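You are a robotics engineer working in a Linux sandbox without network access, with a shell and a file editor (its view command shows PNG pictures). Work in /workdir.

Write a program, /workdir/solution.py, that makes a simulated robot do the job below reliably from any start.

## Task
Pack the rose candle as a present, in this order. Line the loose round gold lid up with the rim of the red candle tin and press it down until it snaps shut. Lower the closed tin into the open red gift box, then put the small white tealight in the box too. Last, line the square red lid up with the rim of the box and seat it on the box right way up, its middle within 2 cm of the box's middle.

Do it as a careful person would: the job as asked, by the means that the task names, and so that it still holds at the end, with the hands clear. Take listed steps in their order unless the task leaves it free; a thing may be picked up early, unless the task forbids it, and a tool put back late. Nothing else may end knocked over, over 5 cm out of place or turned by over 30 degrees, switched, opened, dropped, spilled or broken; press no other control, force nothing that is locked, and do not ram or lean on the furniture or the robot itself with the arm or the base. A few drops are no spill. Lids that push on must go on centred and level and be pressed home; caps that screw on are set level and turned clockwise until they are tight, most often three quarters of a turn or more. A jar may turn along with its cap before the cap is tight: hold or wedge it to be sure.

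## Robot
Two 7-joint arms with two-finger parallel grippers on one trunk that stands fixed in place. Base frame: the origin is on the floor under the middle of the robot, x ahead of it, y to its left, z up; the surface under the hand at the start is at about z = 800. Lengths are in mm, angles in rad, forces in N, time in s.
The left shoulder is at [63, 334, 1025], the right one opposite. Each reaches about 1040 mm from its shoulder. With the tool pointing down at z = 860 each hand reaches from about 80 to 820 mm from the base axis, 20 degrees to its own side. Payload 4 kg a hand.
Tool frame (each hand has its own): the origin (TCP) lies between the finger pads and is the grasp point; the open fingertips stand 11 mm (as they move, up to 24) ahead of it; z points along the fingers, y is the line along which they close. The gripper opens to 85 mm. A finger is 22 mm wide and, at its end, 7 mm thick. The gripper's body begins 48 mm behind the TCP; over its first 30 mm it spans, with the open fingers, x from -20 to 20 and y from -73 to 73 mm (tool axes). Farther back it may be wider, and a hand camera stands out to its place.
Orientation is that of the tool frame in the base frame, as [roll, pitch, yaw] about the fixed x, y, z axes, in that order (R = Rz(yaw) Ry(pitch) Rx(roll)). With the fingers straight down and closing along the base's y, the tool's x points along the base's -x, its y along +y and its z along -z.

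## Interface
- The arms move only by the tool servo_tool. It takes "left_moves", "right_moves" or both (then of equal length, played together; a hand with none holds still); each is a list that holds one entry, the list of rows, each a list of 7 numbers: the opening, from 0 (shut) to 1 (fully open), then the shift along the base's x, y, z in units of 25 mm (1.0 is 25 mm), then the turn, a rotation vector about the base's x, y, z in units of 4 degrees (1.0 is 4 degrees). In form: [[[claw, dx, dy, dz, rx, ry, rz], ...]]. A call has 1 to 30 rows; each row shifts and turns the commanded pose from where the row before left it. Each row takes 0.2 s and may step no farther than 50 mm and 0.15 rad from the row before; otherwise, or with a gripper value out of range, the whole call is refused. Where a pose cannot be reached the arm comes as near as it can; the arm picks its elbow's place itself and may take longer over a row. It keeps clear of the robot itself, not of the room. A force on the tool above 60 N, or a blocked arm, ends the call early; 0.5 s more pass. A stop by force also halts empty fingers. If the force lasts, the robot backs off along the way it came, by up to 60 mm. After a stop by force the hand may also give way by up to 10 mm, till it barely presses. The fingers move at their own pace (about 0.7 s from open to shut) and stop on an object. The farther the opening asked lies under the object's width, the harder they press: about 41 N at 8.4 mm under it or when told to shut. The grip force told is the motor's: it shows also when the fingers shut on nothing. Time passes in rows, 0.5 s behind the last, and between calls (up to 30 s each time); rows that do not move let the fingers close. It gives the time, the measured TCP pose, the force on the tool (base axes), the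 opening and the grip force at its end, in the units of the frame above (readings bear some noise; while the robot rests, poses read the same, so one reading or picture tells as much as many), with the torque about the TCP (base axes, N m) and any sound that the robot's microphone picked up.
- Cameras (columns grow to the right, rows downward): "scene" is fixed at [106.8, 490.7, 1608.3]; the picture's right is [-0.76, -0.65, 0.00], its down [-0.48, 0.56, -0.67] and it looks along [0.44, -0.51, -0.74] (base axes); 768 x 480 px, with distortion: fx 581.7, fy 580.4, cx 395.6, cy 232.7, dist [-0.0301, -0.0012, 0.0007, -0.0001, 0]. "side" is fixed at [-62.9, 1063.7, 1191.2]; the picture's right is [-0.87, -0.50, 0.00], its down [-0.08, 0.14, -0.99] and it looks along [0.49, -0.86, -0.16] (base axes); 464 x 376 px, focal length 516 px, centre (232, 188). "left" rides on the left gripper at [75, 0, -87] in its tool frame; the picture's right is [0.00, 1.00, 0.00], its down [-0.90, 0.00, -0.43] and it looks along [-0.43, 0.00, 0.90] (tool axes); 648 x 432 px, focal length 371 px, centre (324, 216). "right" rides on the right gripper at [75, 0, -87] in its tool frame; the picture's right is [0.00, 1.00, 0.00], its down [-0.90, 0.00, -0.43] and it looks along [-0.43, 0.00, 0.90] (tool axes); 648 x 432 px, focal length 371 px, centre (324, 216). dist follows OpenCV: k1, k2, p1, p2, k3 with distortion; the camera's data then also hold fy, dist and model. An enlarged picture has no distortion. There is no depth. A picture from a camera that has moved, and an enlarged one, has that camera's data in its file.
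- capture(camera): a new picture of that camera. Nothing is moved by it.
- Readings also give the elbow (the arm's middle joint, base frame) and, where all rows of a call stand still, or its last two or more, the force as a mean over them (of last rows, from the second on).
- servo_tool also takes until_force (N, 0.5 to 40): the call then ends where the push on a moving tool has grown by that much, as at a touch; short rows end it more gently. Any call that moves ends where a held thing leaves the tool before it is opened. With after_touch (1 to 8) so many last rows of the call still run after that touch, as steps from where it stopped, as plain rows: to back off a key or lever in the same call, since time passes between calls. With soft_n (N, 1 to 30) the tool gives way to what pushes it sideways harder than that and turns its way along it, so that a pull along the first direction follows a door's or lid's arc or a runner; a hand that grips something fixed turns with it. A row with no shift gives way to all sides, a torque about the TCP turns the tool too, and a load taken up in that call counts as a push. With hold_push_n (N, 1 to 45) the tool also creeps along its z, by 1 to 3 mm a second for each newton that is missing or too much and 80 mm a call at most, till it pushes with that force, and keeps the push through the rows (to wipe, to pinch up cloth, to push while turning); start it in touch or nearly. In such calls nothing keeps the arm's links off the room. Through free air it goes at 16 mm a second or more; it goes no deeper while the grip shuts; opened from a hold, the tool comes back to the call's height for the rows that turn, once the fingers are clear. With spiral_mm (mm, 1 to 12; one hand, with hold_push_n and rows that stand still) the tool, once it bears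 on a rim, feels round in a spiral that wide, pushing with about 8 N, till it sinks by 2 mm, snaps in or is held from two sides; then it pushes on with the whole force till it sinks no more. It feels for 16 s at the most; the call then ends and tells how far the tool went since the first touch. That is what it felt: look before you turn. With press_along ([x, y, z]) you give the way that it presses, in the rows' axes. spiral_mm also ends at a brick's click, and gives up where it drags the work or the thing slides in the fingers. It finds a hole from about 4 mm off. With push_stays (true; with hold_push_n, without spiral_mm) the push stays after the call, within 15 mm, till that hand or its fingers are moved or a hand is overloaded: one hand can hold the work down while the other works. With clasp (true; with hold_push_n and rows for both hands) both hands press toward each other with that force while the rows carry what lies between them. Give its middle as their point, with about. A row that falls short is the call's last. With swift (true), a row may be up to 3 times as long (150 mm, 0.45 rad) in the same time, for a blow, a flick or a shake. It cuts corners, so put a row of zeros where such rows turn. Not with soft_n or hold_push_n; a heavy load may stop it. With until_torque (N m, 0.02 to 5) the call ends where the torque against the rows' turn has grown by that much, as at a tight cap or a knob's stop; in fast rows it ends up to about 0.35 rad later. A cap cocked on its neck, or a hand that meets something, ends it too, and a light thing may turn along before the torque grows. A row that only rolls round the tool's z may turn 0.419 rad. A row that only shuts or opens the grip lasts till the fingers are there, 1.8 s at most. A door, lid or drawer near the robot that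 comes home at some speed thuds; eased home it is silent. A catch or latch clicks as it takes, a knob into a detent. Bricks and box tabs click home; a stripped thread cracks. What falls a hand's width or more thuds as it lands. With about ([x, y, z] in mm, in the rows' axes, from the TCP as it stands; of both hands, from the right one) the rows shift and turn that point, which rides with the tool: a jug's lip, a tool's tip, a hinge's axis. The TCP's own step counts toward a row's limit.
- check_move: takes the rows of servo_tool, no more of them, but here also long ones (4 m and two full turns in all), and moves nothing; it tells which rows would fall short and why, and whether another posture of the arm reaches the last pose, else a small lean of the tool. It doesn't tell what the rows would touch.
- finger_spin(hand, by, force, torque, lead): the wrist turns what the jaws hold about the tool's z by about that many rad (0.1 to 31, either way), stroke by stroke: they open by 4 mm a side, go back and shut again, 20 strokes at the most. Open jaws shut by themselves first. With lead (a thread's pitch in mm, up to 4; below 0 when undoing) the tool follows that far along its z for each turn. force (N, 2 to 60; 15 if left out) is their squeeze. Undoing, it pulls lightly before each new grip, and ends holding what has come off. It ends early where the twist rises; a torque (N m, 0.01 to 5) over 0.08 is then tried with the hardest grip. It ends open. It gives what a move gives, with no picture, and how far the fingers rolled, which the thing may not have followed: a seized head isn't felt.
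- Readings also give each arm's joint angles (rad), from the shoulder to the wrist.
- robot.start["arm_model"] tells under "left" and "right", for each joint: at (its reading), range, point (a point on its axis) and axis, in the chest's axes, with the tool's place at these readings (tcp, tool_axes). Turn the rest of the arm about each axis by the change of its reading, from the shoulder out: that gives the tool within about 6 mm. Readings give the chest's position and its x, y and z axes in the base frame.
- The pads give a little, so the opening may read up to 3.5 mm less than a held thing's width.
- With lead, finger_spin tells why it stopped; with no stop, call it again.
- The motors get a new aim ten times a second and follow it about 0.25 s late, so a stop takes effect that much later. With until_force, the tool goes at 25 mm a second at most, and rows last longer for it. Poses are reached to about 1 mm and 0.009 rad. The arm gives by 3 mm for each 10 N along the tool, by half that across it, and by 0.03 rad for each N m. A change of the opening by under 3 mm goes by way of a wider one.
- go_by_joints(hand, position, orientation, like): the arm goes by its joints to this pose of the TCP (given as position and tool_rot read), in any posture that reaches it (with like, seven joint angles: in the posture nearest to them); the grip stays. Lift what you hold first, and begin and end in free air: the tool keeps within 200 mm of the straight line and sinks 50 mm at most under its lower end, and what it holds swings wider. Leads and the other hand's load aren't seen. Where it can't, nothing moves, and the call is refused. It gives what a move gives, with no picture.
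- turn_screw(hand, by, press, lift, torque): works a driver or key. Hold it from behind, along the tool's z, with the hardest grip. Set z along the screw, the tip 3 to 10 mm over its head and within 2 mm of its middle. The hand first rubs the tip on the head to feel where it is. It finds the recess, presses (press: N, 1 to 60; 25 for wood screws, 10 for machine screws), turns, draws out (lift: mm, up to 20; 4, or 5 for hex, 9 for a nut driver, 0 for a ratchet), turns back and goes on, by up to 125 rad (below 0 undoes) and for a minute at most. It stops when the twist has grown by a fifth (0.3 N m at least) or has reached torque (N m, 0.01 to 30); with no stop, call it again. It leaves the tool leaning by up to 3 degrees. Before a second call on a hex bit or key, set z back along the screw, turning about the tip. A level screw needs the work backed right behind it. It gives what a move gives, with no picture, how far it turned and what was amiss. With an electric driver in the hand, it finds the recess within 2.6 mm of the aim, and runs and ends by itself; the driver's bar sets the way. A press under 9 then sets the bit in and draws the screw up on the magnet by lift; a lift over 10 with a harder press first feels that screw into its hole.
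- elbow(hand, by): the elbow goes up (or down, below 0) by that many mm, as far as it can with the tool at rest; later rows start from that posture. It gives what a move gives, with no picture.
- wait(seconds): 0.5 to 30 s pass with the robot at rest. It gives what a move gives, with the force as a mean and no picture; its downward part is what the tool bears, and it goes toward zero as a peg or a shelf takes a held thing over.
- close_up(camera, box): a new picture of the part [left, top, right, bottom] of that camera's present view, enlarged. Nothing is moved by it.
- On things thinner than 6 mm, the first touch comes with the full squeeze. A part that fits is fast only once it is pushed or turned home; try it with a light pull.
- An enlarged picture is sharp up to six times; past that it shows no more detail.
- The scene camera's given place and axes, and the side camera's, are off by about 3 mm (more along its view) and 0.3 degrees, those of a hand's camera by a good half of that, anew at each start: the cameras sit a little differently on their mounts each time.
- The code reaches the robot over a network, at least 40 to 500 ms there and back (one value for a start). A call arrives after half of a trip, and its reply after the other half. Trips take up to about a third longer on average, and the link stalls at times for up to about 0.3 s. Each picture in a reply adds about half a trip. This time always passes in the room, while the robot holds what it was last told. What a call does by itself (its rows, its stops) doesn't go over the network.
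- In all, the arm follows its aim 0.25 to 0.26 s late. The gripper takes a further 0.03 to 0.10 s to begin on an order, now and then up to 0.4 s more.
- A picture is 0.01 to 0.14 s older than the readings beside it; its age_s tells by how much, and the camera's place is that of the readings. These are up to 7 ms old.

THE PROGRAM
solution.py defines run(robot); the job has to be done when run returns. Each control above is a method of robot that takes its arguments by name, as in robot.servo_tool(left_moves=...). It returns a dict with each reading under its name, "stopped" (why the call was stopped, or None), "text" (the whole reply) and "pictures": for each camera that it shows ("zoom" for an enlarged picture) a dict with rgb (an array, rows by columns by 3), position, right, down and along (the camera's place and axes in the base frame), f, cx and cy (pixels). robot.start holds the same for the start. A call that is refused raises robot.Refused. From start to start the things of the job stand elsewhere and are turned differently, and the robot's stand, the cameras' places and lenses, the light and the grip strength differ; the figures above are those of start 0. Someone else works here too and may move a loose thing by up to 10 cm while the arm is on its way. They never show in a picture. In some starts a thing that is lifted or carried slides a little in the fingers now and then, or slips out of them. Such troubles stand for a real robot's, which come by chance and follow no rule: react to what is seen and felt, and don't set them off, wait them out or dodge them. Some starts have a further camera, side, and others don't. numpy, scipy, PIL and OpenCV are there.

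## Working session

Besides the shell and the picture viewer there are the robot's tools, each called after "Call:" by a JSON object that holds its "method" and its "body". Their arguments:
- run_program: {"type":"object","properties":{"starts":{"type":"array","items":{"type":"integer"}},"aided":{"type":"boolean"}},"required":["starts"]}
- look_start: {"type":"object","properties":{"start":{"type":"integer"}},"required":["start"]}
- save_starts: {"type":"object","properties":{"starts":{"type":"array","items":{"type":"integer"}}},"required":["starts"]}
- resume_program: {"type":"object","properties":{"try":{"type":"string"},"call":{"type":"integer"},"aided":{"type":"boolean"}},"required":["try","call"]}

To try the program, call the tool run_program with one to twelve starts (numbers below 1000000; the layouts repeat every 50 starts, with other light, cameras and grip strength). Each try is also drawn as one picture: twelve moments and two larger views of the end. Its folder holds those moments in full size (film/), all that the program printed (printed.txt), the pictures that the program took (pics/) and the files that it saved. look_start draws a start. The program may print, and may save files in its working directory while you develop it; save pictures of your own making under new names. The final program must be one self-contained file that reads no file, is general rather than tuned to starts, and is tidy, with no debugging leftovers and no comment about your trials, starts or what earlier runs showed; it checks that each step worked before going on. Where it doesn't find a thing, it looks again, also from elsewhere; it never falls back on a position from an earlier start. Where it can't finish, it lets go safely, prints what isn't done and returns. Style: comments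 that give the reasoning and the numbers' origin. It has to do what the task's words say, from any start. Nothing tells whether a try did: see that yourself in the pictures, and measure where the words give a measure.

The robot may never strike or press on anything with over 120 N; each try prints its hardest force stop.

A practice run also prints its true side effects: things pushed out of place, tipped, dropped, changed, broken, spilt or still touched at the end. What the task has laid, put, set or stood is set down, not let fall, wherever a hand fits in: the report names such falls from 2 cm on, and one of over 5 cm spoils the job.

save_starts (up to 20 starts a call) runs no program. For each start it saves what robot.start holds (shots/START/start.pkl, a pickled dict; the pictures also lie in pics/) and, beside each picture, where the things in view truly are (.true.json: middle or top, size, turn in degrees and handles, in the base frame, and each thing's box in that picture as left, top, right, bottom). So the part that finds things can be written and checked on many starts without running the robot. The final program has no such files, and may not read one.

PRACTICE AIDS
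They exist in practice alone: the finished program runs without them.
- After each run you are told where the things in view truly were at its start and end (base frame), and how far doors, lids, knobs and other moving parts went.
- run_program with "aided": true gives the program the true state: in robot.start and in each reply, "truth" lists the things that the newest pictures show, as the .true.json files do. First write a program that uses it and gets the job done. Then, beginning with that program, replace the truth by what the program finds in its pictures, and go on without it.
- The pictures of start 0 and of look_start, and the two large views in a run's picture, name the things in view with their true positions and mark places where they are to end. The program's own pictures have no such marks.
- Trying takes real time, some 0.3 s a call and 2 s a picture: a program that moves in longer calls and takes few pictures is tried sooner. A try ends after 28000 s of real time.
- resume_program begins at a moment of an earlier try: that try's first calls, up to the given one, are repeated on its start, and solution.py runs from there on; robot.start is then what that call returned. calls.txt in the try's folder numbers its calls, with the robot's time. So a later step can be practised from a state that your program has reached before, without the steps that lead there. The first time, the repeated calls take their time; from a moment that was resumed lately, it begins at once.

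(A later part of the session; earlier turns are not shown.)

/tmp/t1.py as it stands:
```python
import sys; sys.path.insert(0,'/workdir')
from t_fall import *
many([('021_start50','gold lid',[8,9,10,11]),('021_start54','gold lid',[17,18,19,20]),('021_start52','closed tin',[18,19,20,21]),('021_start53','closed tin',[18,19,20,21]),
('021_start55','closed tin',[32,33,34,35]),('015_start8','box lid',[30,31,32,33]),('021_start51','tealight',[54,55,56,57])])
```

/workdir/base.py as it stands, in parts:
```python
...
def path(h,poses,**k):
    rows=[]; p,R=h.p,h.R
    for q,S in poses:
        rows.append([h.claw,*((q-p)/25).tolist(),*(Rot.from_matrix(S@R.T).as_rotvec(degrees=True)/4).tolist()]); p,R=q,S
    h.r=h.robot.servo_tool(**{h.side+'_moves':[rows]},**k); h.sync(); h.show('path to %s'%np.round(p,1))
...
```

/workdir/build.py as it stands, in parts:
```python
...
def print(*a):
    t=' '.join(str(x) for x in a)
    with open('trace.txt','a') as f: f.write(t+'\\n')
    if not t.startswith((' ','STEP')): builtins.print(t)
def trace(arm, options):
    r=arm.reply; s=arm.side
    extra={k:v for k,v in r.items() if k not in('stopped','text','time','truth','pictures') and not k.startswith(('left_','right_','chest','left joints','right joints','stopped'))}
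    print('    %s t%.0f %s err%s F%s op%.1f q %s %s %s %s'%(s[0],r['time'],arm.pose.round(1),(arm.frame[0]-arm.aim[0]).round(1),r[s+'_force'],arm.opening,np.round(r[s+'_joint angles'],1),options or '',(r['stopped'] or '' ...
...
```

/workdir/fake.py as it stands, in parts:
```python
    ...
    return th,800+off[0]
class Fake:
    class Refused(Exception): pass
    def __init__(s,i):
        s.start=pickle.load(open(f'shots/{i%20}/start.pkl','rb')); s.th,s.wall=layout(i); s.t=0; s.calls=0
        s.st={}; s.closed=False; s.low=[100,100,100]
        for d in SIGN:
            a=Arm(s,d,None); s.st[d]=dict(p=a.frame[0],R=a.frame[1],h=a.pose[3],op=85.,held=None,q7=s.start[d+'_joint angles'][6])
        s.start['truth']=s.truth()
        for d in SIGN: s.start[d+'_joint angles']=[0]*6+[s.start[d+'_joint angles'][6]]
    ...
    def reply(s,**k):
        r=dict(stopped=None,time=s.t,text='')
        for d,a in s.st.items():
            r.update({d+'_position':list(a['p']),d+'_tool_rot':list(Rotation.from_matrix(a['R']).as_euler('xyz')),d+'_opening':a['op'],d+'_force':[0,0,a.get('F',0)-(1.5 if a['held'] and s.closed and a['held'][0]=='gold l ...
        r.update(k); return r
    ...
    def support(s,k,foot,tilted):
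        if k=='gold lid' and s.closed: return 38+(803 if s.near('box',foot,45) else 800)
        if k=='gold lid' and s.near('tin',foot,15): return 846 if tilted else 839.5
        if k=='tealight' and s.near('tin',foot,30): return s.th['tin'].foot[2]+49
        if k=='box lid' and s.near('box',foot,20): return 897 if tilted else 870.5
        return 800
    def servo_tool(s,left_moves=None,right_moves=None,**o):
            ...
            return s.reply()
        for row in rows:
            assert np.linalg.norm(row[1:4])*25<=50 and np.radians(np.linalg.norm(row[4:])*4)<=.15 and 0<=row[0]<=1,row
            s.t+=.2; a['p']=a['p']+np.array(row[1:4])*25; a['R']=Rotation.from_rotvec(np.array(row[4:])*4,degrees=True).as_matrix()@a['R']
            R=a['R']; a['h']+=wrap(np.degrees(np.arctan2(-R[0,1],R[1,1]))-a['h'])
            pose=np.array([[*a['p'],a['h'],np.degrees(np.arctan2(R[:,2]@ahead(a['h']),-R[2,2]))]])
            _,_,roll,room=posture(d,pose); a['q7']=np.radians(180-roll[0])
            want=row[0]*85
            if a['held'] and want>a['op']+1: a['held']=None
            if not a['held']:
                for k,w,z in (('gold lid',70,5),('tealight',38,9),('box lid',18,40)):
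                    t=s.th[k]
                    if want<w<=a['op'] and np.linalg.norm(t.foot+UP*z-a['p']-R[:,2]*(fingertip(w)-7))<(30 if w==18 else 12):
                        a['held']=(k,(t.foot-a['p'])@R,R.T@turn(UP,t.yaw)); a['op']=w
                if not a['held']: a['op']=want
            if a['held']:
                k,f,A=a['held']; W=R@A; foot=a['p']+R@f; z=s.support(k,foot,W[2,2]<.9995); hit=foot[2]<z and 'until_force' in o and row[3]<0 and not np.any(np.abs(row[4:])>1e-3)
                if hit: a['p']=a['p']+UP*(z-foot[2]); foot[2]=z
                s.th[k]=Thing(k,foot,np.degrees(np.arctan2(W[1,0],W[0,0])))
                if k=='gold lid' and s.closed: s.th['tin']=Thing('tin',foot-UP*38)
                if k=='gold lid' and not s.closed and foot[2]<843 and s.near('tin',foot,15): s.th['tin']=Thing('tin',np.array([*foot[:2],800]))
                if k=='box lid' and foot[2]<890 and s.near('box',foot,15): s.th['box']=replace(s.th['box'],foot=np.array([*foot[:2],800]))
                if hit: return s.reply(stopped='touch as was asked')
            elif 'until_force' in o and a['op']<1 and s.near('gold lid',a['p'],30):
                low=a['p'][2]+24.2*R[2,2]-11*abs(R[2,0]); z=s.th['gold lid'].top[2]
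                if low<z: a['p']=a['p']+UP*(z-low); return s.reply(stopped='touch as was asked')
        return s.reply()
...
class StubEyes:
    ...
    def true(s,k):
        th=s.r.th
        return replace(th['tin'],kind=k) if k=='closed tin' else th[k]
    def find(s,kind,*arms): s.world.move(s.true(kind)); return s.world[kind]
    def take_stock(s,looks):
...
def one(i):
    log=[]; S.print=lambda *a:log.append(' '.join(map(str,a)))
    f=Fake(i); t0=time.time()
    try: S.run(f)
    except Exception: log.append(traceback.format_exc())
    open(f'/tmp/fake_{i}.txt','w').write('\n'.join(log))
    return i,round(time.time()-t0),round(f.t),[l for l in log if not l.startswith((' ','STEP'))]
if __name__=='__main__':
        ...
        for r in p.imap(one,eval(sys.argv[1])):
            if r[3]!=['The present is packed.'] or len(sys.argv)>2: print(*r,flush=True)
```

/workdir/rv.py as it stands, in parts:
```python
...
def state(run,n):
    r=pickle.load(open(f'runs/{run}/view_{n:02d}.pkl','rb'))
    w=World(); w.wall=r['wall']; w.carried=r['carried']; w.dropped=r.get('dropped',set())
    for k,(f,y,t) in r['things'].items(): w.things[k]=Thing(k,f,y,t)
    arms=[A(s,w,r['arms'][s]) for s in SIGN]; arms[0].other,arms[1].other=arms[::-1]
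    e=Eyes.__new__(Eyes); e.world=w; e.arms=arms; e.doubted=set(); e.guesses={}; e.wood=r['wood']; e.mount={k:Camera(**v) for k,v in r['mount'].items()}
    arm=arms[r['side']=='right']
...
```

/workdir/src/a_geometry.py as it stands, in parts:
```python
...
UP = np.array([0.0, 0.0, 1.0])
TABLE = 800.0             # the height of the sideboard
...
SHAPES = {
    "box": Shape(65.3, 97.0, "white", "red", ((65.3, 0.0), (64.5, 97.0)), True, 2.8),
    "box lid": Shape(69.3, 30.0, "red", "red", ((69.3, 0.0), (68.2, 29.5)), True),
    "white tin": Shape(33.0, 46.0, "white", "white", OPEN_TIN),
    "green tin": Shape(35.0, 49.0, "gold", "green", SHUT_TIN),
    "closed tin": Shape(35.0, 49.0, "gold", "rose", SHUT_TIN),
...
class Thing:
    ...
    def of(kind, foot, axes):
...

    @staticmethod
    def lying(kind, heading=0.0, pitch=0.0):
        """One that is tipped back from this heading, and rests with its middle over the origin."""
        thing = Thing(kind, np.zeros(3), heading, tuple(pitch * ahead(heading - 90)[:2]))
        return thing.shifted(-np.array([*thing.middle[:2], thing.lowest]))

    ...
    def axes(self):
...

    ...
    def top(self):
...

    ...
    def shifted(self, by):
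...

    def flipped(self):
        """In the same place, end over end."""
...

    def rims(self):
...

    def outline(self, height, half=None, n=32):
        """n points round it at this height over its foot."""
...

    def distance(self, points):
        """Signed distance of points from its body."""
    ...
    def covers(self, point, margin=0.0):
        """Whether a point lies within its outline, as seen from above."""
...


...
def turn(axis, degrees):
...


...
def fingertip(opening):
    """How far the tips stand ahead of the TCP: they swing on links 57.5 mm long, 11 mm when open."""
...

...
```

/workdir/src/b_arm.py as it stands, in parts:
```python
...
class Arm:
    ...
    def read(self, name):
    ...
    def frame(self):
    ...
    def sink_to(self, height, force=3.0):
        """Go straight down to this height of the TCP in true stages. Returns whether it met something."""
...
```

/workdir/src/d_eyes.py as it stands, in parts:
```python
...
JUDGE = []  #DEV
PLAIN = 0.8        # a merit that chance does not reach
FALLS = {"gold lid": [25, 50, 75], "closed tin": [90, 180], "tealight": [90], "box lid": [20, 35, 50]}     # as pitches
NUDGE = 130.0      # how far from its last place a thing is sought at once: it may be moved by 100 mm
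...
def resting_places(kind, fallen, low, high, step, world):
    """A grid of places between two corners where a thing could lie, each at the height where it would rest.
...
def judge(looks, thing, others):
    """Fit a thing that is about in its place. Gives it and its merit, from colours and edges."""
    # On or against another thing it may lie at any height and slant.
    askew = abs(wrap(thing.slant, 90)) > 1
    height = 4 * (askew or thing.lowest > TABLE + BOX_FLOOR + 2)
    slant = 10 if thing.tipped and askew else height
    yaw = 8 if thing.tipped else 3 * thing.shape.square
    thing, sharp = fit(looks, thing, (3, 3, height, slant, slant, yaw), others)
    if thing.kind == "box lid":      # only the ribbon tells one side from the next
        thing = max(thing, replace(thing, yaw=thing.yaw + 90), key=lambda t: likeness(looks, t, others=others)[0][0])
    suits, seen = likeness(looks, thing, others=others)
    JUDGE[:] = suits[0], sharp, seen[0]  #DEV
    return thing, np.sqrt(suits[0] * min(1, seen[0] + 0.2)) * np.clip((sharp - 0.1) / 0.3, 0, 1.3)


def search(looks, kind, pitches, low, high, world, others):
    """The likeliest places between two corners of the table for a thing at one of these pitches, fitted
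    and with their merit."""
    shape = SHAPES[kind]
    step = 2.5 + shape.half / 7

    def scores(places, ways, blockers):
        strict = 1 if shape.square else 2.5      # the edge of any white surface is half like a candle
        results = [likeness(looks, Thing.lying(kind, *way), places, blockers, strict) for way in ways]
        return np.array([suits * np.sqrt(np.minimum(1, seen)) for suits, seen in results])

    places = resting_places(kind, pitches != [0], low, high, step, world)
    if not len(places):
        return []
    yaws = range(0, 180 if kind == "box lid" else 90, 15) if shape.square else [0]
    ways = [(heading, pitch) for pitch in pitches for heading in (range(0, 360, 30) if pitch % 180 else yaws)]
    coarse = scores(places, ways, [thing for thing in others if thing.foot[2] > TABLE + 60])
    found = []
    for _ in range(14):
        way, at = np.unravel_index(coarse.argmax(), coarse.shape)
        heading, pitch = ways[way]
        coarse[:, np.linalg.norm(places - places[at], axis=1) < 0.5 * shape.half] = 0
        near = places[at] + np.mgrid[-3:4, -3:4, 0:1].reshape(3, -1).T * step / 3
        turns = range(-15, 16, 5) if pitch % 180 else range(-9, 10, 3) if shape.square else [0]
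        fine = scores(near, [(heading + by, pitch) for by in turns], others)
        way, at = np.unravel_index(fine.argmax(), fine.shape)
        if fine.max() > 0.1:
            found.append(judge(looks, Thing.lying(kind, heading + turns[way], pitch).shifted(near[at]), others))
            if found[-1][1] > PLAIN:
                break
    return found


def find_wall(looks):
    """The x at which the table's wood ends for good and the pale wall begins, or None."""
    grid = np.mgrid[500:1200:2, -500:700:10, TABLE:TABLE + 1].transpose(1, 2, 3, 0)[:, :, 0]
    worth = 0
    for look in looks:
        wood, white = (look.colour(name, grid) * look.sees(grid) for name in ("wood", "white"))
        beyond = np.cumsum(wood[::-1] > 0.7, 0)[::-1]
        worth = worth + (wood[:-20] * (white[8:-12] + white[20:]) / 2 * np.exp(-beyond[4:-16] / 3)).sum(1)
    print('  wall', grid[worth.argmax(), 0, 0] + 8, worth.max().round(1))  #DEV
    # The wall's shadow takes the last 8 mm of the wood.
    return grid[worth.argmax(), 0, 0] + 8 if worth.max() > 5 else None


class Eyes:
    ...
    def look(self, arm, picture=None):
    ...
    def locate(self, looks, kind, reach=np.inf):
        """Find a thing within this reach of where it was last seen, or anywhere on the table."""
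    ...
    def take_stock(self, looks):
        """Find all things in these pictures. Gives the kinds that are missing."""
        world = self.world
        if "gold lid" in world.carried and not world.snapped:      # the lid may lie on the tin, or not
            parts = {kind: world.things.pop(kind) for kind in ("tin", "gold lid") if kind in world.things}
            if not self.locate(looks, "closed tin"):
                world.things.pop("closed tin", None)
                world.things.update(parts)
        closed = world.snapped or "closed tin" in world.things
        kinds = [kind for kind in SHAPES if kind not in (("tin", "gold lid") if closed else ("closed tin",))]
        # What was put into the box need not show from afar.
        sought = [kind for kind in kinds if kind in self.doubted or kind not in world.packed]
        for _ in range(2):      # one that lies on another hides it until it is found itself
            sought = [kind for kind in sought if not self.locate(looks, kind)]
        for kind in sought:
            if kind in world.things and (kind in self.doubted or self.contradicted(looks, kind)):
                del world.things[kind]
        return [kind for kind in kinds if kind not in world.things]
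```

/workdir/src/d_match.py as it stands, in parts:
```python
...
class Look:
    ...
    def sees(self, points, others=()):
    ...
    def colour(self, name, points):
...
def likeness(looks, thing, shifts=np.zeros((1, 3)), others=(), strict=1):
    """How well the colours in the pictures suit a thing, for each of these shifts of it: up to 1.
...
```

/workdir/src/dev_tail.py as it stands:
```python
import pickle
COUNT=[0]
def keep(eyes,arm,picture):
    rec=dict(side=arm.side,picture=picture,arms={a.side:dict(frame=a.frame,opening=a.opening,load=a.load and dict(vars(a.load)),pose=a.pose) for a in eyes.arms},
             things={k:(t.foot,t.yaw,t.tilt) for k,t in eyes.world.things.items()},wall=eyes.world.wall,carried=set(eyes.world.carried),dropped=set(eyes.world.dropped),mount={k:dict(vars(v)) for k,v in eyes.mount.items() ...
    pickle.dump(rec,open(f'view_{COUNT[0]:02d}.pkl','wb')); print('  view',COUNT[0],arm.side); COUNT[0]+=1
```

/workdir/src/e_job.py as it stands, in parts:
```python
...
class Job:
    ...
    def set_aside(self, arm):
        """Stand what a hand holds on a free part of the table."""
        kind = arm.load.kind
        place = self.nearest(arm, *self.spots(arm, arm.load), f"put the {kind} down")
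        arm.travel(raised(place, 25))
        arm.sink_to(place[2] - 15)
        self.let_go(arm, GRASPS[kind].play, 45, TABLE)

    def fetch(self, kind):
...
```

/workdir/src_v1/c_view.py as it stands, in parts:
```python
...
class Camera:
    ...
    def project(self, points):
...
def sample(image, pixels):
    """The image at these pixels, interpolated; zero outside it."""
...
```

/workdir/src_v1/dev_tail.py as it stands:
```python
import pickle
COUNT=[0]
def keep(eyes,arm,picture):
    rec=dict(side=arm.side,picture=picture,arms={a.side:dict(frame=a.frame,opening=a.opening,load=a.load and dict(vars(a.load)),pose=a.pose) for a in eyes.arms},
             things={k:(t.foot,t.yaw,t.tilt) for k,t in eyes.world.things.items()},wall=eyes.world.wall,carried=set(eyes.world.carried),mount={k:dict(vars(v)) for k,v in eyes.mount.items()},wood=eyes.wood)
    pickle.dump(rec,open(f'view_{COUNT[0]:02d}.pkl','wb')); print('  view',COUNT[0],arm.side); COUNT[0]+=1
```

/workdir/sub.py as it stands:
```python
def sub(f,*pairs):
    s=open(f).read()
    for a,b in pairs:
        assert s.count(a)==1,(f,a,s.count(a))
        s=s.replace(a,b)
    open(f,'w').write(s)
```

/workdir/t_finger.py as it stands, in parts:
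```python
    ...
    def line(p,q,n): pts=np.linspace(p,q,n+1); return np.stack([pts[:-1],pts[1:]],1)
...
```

View /tmp/m.png

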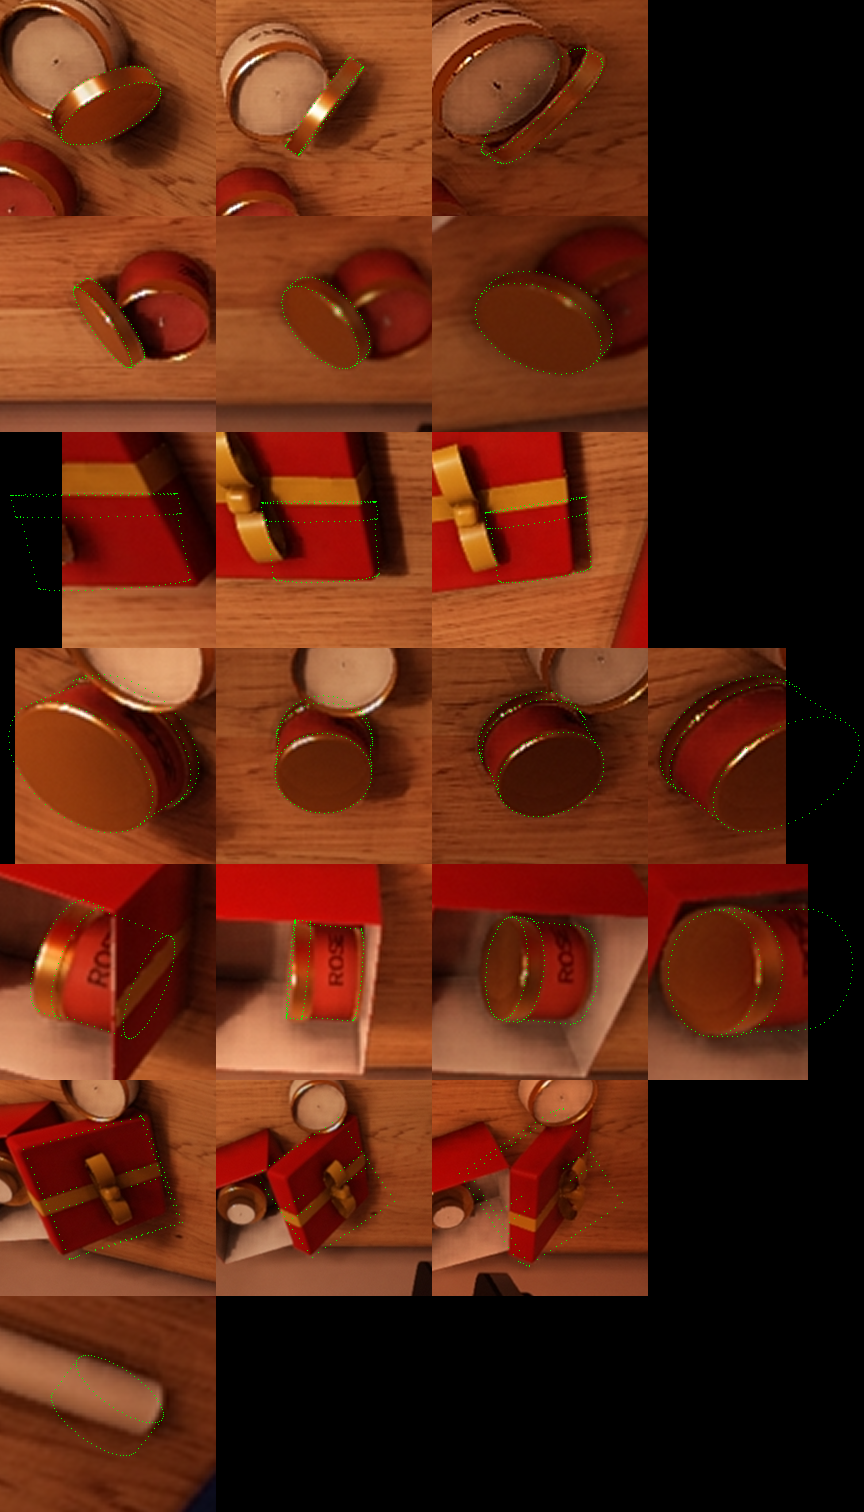

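```bash
cd /workdir && export OMP_NUM_THREADS=1 && cat > /tmp/ed3.py <<'E'
import sys; sys.path.insert(0,'/workdir')
from sub import sub
sub('src/a_geometry.py',
('''    def lying(kind, heading=0.0, pitch=0.0):''','''    def lying(kind, heading, pitch, spin=0.0):'''),
('''Thing(kind, np.zeros(3), heading, tuple(pitch''','''Thing(kind, np.zeros(3), heading + spin, tuple(pitch'''))
s=open('src/d_eyes.py').read()
a=s.index('def search('); b=s.index('def find_wall')
s=s[:a]+'''def search(looks, kind, pitches, low, high, world, others):
    """The likeliest places between two corners of the table for a thing at one of these pitches, fitted
    and with their merit."""
    shape, fallen = SHAPES[kind], pitches != [0]
    step = 2.5 + shape.half / 7

    def scores(way, places, blockers):
        thing = Thing.lying(kind, *way)
        tried = np.arange(len(places))
        if fallen:      # there are many ways to lie, so each is tried only where the colours look best
            points = places[:, None] + thing.outline(shape.height / 2, shape.half / 2, 8)
            colours = {shape.top, shape.side or shape.top}
            worth = sum(look.sees(points) * (sum(look.colour(c, points) for c in colours) - 0.3) for look in looks)
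            tried = np.argsort(-worth.sum(1))[:250]
        strict = 1 if shape.square else 2.5      # the edge of any white surface is half like a candle
        suits, seen = likeness(looks, thing, places[tried], blockers, strict)
        return np.bincount(tried, suits * np.sqrt(np.minimum(1, seen)), len(places))

    places = resting_places(kind, fallen, low, high, step, world)
    if not len(places):
        return []
    spins = range(0, 180 if kind == "box lid" else 90, 30 if fallen else 15) if shape.square else [0]
    ways = [(heading, pitch, spin) for pitch in pitches for spin in spins
            for heading in range(0, 360 if pitch % 180 else 1, 30)]
    tall = [thing for thing in others if thing.top[2] > TABLE + 60 and (fallen or thing.foot[2] > TABLE + 60)]
    coarse = np.array([scores(way, places, tall) for way in ways])
    found = []
    for _ in range(14):
        way, at = np.unravel_index(coarse.argmax(), coarse.shape)
        heading, pitch, spin = ways[way]
        coarse[:, np.linalg.norm(places - places[at], axis=1) < (0.2 if fallen else 0.5) * shape.half] = 0
        near = places[at] + np.mgrid[-3:4, -3:4, 0:1].reshape(3, -1).T * step / 3
        turns = range(-15, 16, 5) if pitch % 180 else range(-9, 10, 3) if shape.square else [0]
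        fine = np.array([scores((heading + by, pitch, spin), near, others) for by in turns])
        way, at = np.unravel_index(fine.argmax(), fine.shape)
        if fine.max() > 0.1:
            found.append(judge(looks, Thing.lying(kind, heading + turns[way], pitch, spin).shifted(near[at]), others))
            if found[-1][1] > PLAIN:
                break
    return found


'''+s[b:]
open('src/d_eyes.py','w').write(s)
sub('src/d_eyes.py',
('''    suits, seen = likeness(looks, thing, others=others)
    JUDGE''','''    body = np.vstack([thing.rims(), thing.middle])
    if thing.tipped and min([thing.lowest - TABLE, *(other.distance(body).min() for other in others)]) < -8:
        return thing, 0.0      # it cannot lie inside another thing
    suits, seen = likeness(looks, thing, others=others)
    JUDGE'''),
('"box lid": [20, 35, 50]','"box lid": [20, 35, 50, 65]'))
E
python3 /tmp/ed3.py && python3 /tmp/t1.py
```

```text
021_start50 gold lid [8, 9, 10, 11] sure (array([524.9, 265.2, 831.1]), 61, 65, 'low 797.8', 'm 0.71', [0.72, 0.35, 1.22]) 27s
     [525. 265. 831.] s60 0.73 | [525. 265. 831.] s61 0.72 | [525. 265. 831.] s61 0.72 | [525. 265. 831.] s61 0.70
021_start53 closed tin [18, 19, 20, 21] sure (array([585.7, 118. , 824.5]), 180, -180, 'low 800.0', 'm 0.77', [0.86, 0.35, 6.03]) 23s
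     [586. 118. 824.] s180 0.77 | [586. 118. 824.] s180 0.77 | [586. 118. 824.] s180 0.77 | [586. 118. 824.] s180 0.77
021_start55 closed tin [32, 33, 34, 35] sure (array([704.7, 122.5, 838. ]), 90, -97, 'low 803.0', 'm 0.58', [0.84, 0.29, 5.38]) 29s
     [705. 123. 838.] s90 0.62 | [705. 122. 838.] s90 0.59 | [705. 122. 838.] s90 0.59 | [705. 122. 838.] s90 0.59
021_start51 tealight [54, 55, 56, 57] NOT (array([583.9, 573. , 808.5]), 0, 0, 'low 800.0', 'm 0.16', [0.35, 0.18, 1.16]) 23s
     [584. 573. 808.] s0 0.16 | [489. -11. 812.] s0 0.12 | [585. 525. 808.] s0 0.10 | [584. 503. 808.] s0 0.09
021_start54 gold lid [17, 18, 19, 20] sure (array([680.7,  62.1, 832.8]), 52, -74, 'low 801.8', 'm 0.68', [0.73, 0.34, 2.62]) 27s
     [681.  62. 833.] s52 0.69 | [682.  63. 831.] s52 0.69 | [682.  63. 831.] s52 0.69 | [682.  63. 831.] s52 0.69
021_start52 closed tin [18, 19, 20, 21] sure (array([693.2, -14.3, 835. ]), 90, -16, 'low 800.0', 'm 0.48', [0.6, 0.28, 5.22]) 29s
     [693. -14. 835.] s90 0.40 | [693. -14. 835.] s90 0.38 | [693. -14. 835.] s90 0.38 | [694. -13. 835.] s89 0.36
015_start8 box lid [30, 31, 32, 33] sure (array([660.5, 193.4, 860.7]), 46, 105, 'low 799.7', 'm 0.76', [0.66, 0.38, 5.13]) 104s
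     [660. 193. 861.] s46 0.76 | [660. 193. 861.] s45 0.76 | [660. 193. 861.] s46 0.73 | [605. 158. 925.] s45 0.18
```

View /tmp/m.png

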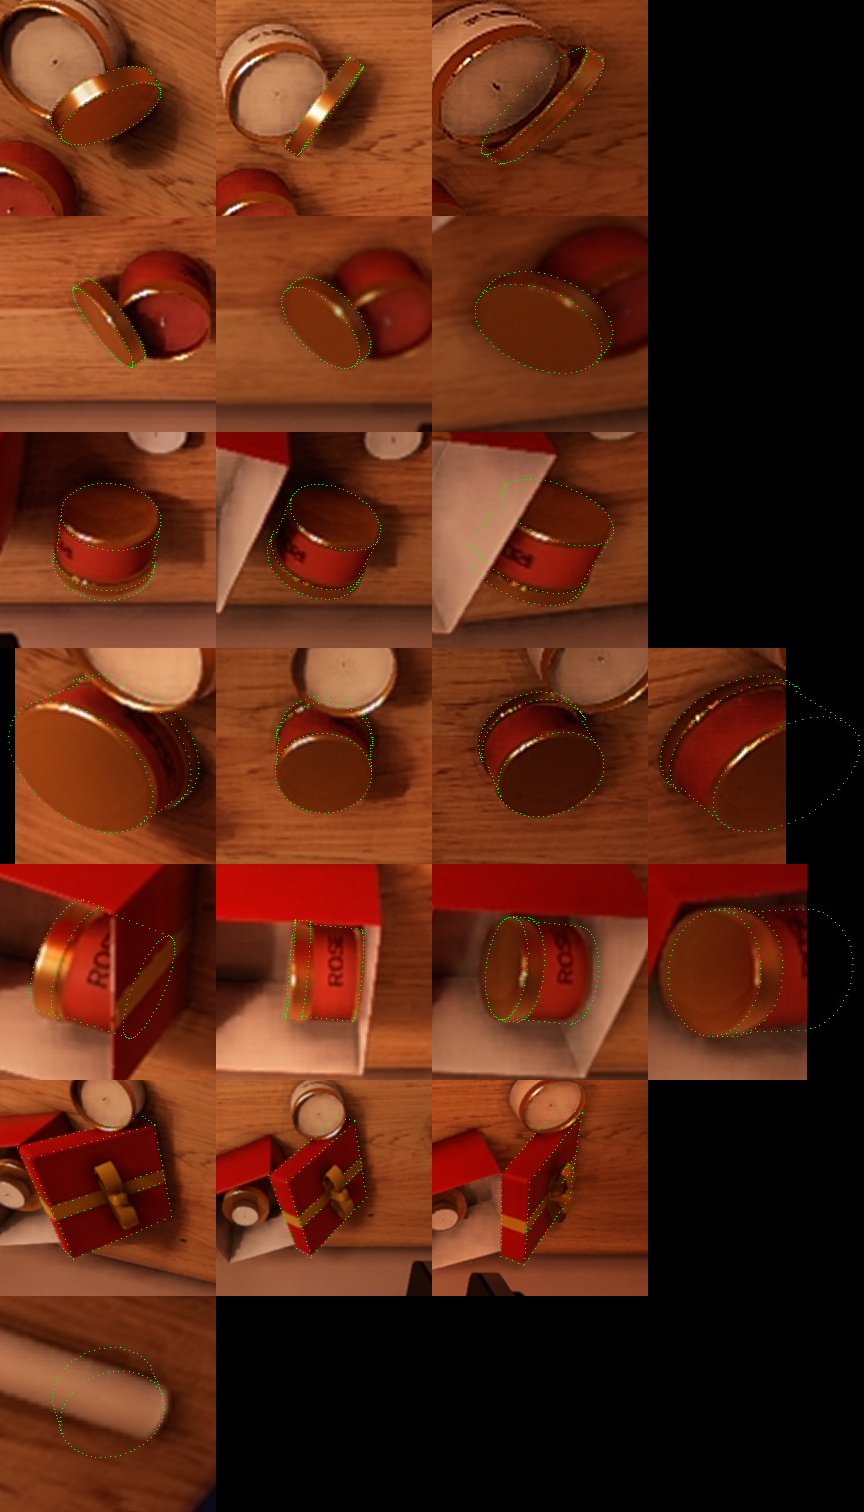

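```bash
cd /workdir && export OMP_NUM_THREADS=1 && cat > /tmp/ed4.py <<'E'
import sys; sys.path.insert(0,'/workdir')
from sub import sub
sub('src/d_eyes.py',
('''    step = 2.5 + shape.half / 7

''','''    step = 2.5 + shape.half / 7
    hints = [look.free * (sum(look.colours[c] for c in {shape.top, shape.side or shape.top}) - 0.3) for look in looks]

'''),
('''            points = places[:, None] + thing.outline(shape.height / 2, shape.half / 2, 8)
            colours = {shape.top, shape.side or shape.top}
            worth = sum(look.sees(points) * (sum(look.colour(c, points) for c in colours) - 0.3) for look in looks)
            tried = np.argsort(-worth.sum(1))[:250]
''','''            points = places[:, None] + thing.outline(shape.height / 2, shape.half * 0.6, 6)
            worth = sum(sample(hint, look.camera.project(points)).sum(1) for look, hint in zip(looks, hints))
            tried = np.argsort(-worth)[:int(6000 / shape.half)]
'''),
('(0.2 if fallen else 0.5) * shape.half','0.5 * shape.half'),
('''        for _ in range(2):      # one that lies on another hides it until it is found itself
            sought = [kind for kind in sought if not self.locate(looks, kind)]
''','''        sought = [kind for kind in sought if not self.locate(looks, kind)]
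        # One that lies on another hides it until it is found itself.
        sought = [kind for kind in sought if kind in world.dropped or not self.locate(looks, kind)]
'''))
E
python3 /tmp/ed4.py && python3 /tmp/t1.py; cat > /tmp/bow.py <<'E'
import sys,re; sys.path.insert(0,'/workdir')
from rv import *
from PIL import Image, ImageDraw
ims=[]
for run in ['020_start14','020_start16','020_start17']:
    L=open(f'runs/{run}/trace.txt').read().split('STEP put_lid_on_box')[1]
    n=int(re.findall(r'view (\d+)',L)[0]); w,arms,e,look,r=state(run,n); e.locate([look],'box lid',30); t=w['box lid']
    g=np.mgrid[-50:50:.25,-50:50:.25]; ax=t.axes@turn(UP,8)
    for h in (41,):
        p=t.foot+UP*h+g[1][...,None]*ax[:,0]+g[0][...,None]*ax[:,1]
        im=Image.fromarray(sample(r['picture']['rgb'],look.camera.project(p))); d=ImageDraw.Draw(im)
        for x in(-35,35): d.line([(200+4*x,0),(200+4*x,400)],fill=(0,255,0))
        ims.append(im)
    print((look.camera.place-t.foot)@ax)
W=Image.new('RGB',(1200,400))
for i,im in enumerate(ims): W.paste(im,(400*i,0))
W.save('/tmp/b.png')
E
python3 /tmp/bow.py
```

```text
021_start54 gold lid [17, 18, 19, 20] sure (array([681.7,  63. , 831.5]), 53, -75, 'low 800.3', 'm 0.69', [0.73, 0.34, 2.62]) 25s
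     [682.  63. 831.] s52 0.69 | [682.  63. 832.] s52 0.68 | [682.  63. 831.] s53 0.61 | [691.  77. 806.] s0 0.37
021_start53 closed tin [18, 19, 20, 21] sure (array([585.7, 118. , 824.5]), 180, -180, 'low 800.0', 'm 0.77', [0.86, 0.35, 6.03]) 24s
     [586. 118. 824.] s180 0.77 | [585. 117. 824.] s180 0.76 | [586. 118. 824.] s180 0.76 | [584. 118. 824.] s0 0.52
021_start55 closed tin [32, 33, 34, 35] sure (array([705.4, 122.2, 838. ]), 90, -97, 'low 803.0', 'm 0.59', [0.84, 0.29, 5.38]) 25s
     [705. 122. 838.] s90 0.59 | [705. 122. 838.] s89 0.51 | [704. 121. 838.] s89 0.47 | [703. 121. 838.] s89 0.39
021_start51 tealight [54, 55, 56, 57] NOT (array([583.9, 573. , 808.5]), 0, 0, 'low 800.0', 'm 0.16', [0.35, 0.18, 1.16]) 21s
     [584. 573. 808.] s0 0.16 | [489. -11. 812.] s0 0.12 | [492. -16. 822.] s90 0.11 | [585. 525. 808.] s0 0.10
021_start50 gold lid [8, 9, 10, 11] sure (array([525.3, 264.8, 831.5]), 61, 65, 'low 798.3', 'm 0.72', [0.7, 0.36, 1.25]) 24s
     [525. 265. 831.] s61 0.70 | [528. 265. 830.] s63 0.50 | [524. 266. 831.] s65 0.45 | [ 522. -189.  836.] s14 0.24
021_start52 closed tin [18, 19, 20, 21] sure (array([693.3, -13.9, 835. ]), 90, -14, 'low 800.0', 'm 0.47', [0.6, 0.28, 5.22]) 30s
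     [693. -14. 835.] s90 0.44 | [694. -13. 835.] s90 0.36 | [694. -13. 835.] s90 0.33 | [695. -15. 835.] s90 0.33
015_start8 box lid [30, 31, 32, 33] sure (array([660.3, 193.4, 860.6]), 46, 105, 'low 799.3', 'm 0.75', [0.66, 0.38, 5.13]) 64s
     [660. 193. 861.] s46 0.73 | [657. 198. 859.] s22 0.21 | [605. 158. 925.] s45 0.18 | [684.  49. 828.] s9 0.15
  locate box lid (array([ 609. , -122.4,  800. ]), np.float64(1.9), array([0., 0.])) merit 0.96 old ('0.96', array([0.6, 0.5, 0.8])) moved 2.0 
[ 67.2  44.5 191.2]
  locate box lid (array([ 663.4, -247.9,  800. ]), np.float64(156.1), array([0., 0.])) merit 1.23 old ('1.23', array([0.9, 0.6, 1.3])) moved 0.8 
[123.7  -4.4 173.7]
  locate box lid (array([ 576.5, -150.7,  800. ]), np.float64(106.0), array([0., 0.])) merit 1.05 old ('1.05', array([0.7, 0.5, 1. ])) moved 1.2 
[ 77.6  -2.3 202.5]
```

View /tmp/b.png

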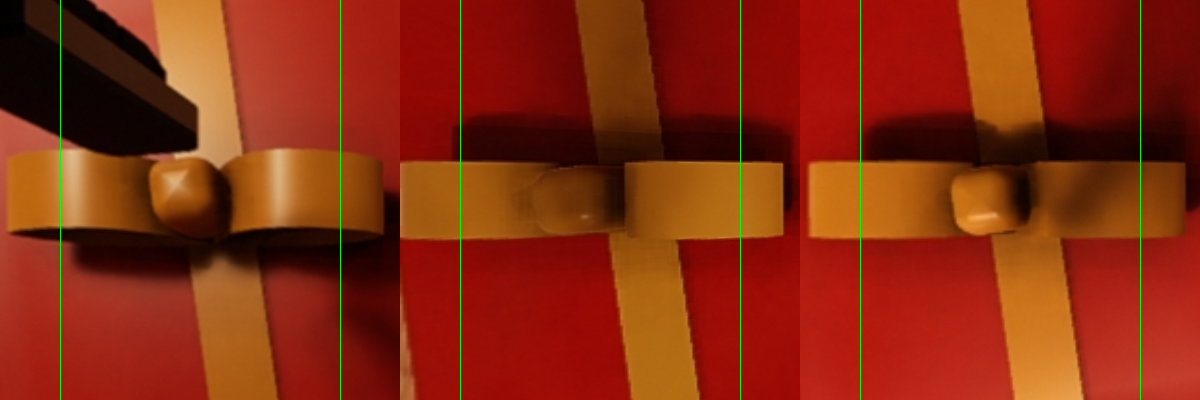

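```bash
cd /workdir && export OMP_NUM_THREADS=1 && cat > /tmp/ed5.py <<'E'
import sys; sys.path.insert(0,'/workdir')
from sub import sub
sub('fake.py',
('''                    if want<w<=a['op'] and np.linalg.norm(t.foot+UP*z-a['p']-R[:,2]*(fingertip(w)-7))<(30 if w==18 else 12):
                        a['held']=(k,(t.foot-a['p'])@R,R.T@turn(UP,t.yaw)); a['op']=w
''','''                    if s.closed and k=='gold lid' and t.slant>15: z=-13.5
                    if want<w<=a['op'] and np.linalg.norm(t.foot+t.axes[:,2]*z-a['p']-R[:,2]*(fingertip(w)-7))<(30 if w==18 else 16):
                        a['held']=(k,(t.foot-a['p'])@R,R.T@t.axes); a['op']=w
'''),
('''z=s.support(k,foot,W[2,2]<.9995); hit=''','''z=s.support(k,foot,W[2,2]<.9995)
                if W[2,2]<.9: z=800+foot[2]-(Thing.of('closed tin',foot-38*W[:,2],W) if s.closed and k=='gold lid' else Thing.of(k,foot,W)).lowest
                hit='''),
('''s.th[k]=Thing(k,foot,np.degrees(np.arctan2(W[1,0],W[0,0])))''','''s.th[k]=Thing.of(k,foot,W)'''),
('''s.th['tin']=Thing('tin',foot-UP*38)''','''s.th['tin']=Thing.of('tin',foot-W[:,2]*38,W)'''),
('''z=s.th['gold lid'].top[2]
''','''z=s.th['gold lid'].top[2]+(s.th['gold lid'].slant>170)
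'''),
('''            if a['held'] and want>a['op']+1: a['held']=None
''','''            if a['held'] and want>a['op']+1:
                k=a['held'][0]; a['held']=None; t=s.th[k]
                if t.slant<15: s.th[k]=replace(t,tilt=(0.,0.))
                if s.th['tin'].slant<15: s.th['tin']=replace(s.th['tin'],tilt=(0.,0.))
            if a['held'] and FALL and a['held'][0]==FALL[0].replace('closed tin','gold lid') and s.closed==(FALL[0]!='gold lid') and not s.fell and row[1]**2+row[2]**2>.2:
                s.fell=True; k=FALL[0]; rng=np.random.default_rng(s.i); a['held']=None; a['op']=0
                for _ in range(10000):
                    t=Thing.lying(k,rng.uniform(0,360),FALL[1]).shifted([*(a['p'][:2]+rng.normal(0,60,2)),800])
                    if s.wall-400<t.foot[0]<s.wall-50 and all(o.distance(t.rims()).min()>5 and not o.covers(t.middle) for n,o in s.th.items() if n!=k and not(s.closed and n in('tin','gold lid'))): break
                if k=='closed tin': s.th['tin']=replace(t,kind='tin'); s.th['gold lid']=replace(t,kind='gold lid',foot=t.foot+38*t.axes[:,2])
                else: s.th[k]=t
                return s.reply(stopped='left the tool')
'''),
('''s.t=0; s.calls=0''','''s.t=0; s.calls=0; s.i=i; s.fell=False'''),
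('''class Fake:''','''FALL=eval(os.environ.get('FALL','None'))
class Fake:'''),
('''        return replace(th['tin'],kind=k) if k=='closed tin' else th[k]
''','''        t=replace(th['tin'],kind=k) if k=='closed tin' else th[k]
        old=s.world.things.get(k)
        if k=='gold lid' and (t.axes[:,2]@(old.axes[:,2] if old else UP))<0: t=t.flipped()
        return t
'''),
('''[l for l in log if not l.startswith((' ','STEP'))]''','''[l for l in log if not l.startswith((' ','STEP'))],sum(l.startswith('  set aside') for l in log),[round(t.slant) for t in f.th.values() if t.slant>5]'''),
("if r[3]!=['The present is packed.'] or","if r[3][bool(FALL):]!=['The present is packed.'] or r[5] or"),
)
sub('src/e_job.py',('''        arm.sink_to(place[2] - 15)
''','''        arm.sink_to(place[2] - 15)
        print('  set aside', kind, place.round(), 'short', round(arm.frame[0][2] - place[2], 1))  #DEV
'''))
E
python3 /tmp/ed5.py && python3 build.py && time python3 fake.py "range(60)"; time FALL="('closed tin',90)" python3 fake.py "range(8)" v
```

```text
0 31 183 ['Setback: the closed tin slipped out of the fingers.', 'The present is packed.'] 1 []
1 23 183 ['Setback: the closed tin slipped out of the fingers.', 'The present is packed.'] 2 []
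2 29 174 ['Setback: the closed tin slipped out of the fingers.', 'The present is packed.'] 1 []
3 40 190 ['Setback: the closed tin slipped out of the fingers.', 'The present is packed.'] 2 []
4 29 169 ['Setback: the closed tin slipped out of the fingers.', 'The present is packed.'] 1 []
5 24 164 ['Setback: the closed tin slipped out of the fingers.', 'The present is packed.'] 1 []
6 34 161 ['Setback: the closed tin slipped out of the fingers.', 'The present is packed.'] 1 []
Still running in the background as job /tmp/bash_jobs.1000/c76e7692632a (pid 5966).
real	7m39.819s
user	14m28.446s
sys	0m11.004s
```

```bash
cd /workdir && sleep 20; cat /tmp/bash_jobs.1000/c76e7692632a/stdout | tail -2; export OMP_NUM_THREADS=1; grep -h "plan\|aside" /tmp/fake_1.txt /tmp/fake_3.txt;  time FALL="('gold lid',180)" timeout 500 python3 fake.py "range(8)" v;  grep -h "plan\|aside" /tmp/fake_1.txt
```

```text
6 34 161 ['Setback: the closed tin slipped out of the fingers.', 'The present is packed.'] 1 []
7 25 201 ['Setback: the closed tin slipped out of the fingers.', 'The present is packed.'] 2 []
  plan gold lid left 0.28 [490. 229. 820.  79.  21.] [774. 295. 859.  30.  21.]
  plan closed tin left 0.64 [777. 296. 852.  29.  21.] [536. -28. 855.  49.  21.]
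  plan closed tin left 4.89 [810. 299. 842.   4.  25.] [672. 191. 842.  80.  25.]
  set aside closed tin [672. 191. 842.  80.  25.] short 0.0
  plan closed tin left 1.36 [674. 199. 840. 260.  45.] [702. 149. 830. 240. -45.]
  set aside closed tin [702. 149. 830. 240. -45.] short -0.0
  plan closed tin left 0.39 [704. 153. 851. 209. -10.] [530. -35. 854. 229. -10.]
  plan tealight left 0.1 [458.  90. 825. 229.   0.] [530. -34. 877. 229.   0.]
  plan box lid right 0.13 [ 666. -299.  858. -196.  -10.] [ 500.  -45.  929. -168.  -10.]
  plan gold lid left 0.17 [440. 232. 819.  87.  10.] [641. 160. 858.  50.  10.]
  plan closed tin left 0.65 [641. 161. 852.  37.  17.] [ 607. -106.  855.  -13.   17.]
  plan closed tin left 3.55 [609. 126. 842. 210.  -5.] [442. -23. 842. 200.  -5.]
  set aside closed tin [442. -23. 842. 200.  -5.] short 0.0
  plan closed tin left 1.42 [447. -22. 841. 200.  35.] [429. -25. 829. 200. -55.]
  set aside closed tin [430. -27. 829. 220. -55.] short -0.0
  plan closed tin right 0.65 [433. -22. 852. -33.  17.] [ 607. -106.  855.  -13.   17.]
  plan tealight left 0.2 [493.  48. 828. 227. -17.] [ 604. -105.  880.  167.  -17.]
  plan box lid right 0.32 [ 622. -293.  859. -263.  -21.] [ 576.  -80.  930. -230.  -21.]
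0 53 211 ['Setback: the gold lid slipped out of the fingers.', 'The present is packed.'] 2 []
1 43 208 ['Setback: the gold lid slipped out of the fingers.', 'The present is packed.'] 2 []
2 63 212 ['Setback: the gold lid slipped out of the fingers.', 'The present is packed.'] 2 []
3 54 213 ['Setback: the gold lid slipped out of the fingers.', 'The present is packed.'] 2 []
4 42 204 ['Setback: the gold lid slipped out of the fingers.', 'The present is packed.'] 2 []
5 48 200 ['Setback: the gold lid slipped out of the fingers.', 'The present is packed.'] 2 []
6 51 199 ['Setback: the gold lid slipped out of the fingers.', 'The present is packed.'] 2 []
7 45 216 ['Setback: the gold lid slipped out of the fingers.', 'The present is packed.'] 2 []
  plan gold lid left 0.28 [490. 229. 820.  79.  21.] [774. 295. 859.  30.  21.]
  plan gold lid left 0.14 [551. 256. 817. 219.  -0.] [551. 256. 817. 219.  -0.]
  plan gold lid left 4.34 [551. 255. 820. 229. -45.] [488. 248. 839. 260.  45.]
  set aside gold lid [488. 248. 839. 260.  45.] short -0.0
  plan gold lid left 1.4 [483. 219. 836. 260. -55.] [485. 235. 820. 260.  35.]
  set aside gold lid [485. 235. 820. 260.  35.] short 0.0
  plan gold lid left 0.12 [484. 236. 819. 299. -10.] [484. 236. 819. 299. -10.]
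  plan gold lid left 0.33 [485. 235. 820. 269.  21.] [774. 295. 859. 330.  21.]
  plan closed tin left 0.74 [777. 291. 852.  29.  21.] [536. -28. 855.  49.  21.]
  plan tealight left 0.3 [459.  93. 827.  69. -10.] [536. -27. 879. 229. -10.]
  plan box lid right 0.13 [ 666. -299.  858. -196.  -10.] [ 500.  -45.  929. -168.  -10.]
real	3m22.104s
user	6m17.760s
sys	0m6.593s
```

```bash
cd /workdir && python3 build.py drop 0
```

```text
(no output)
```

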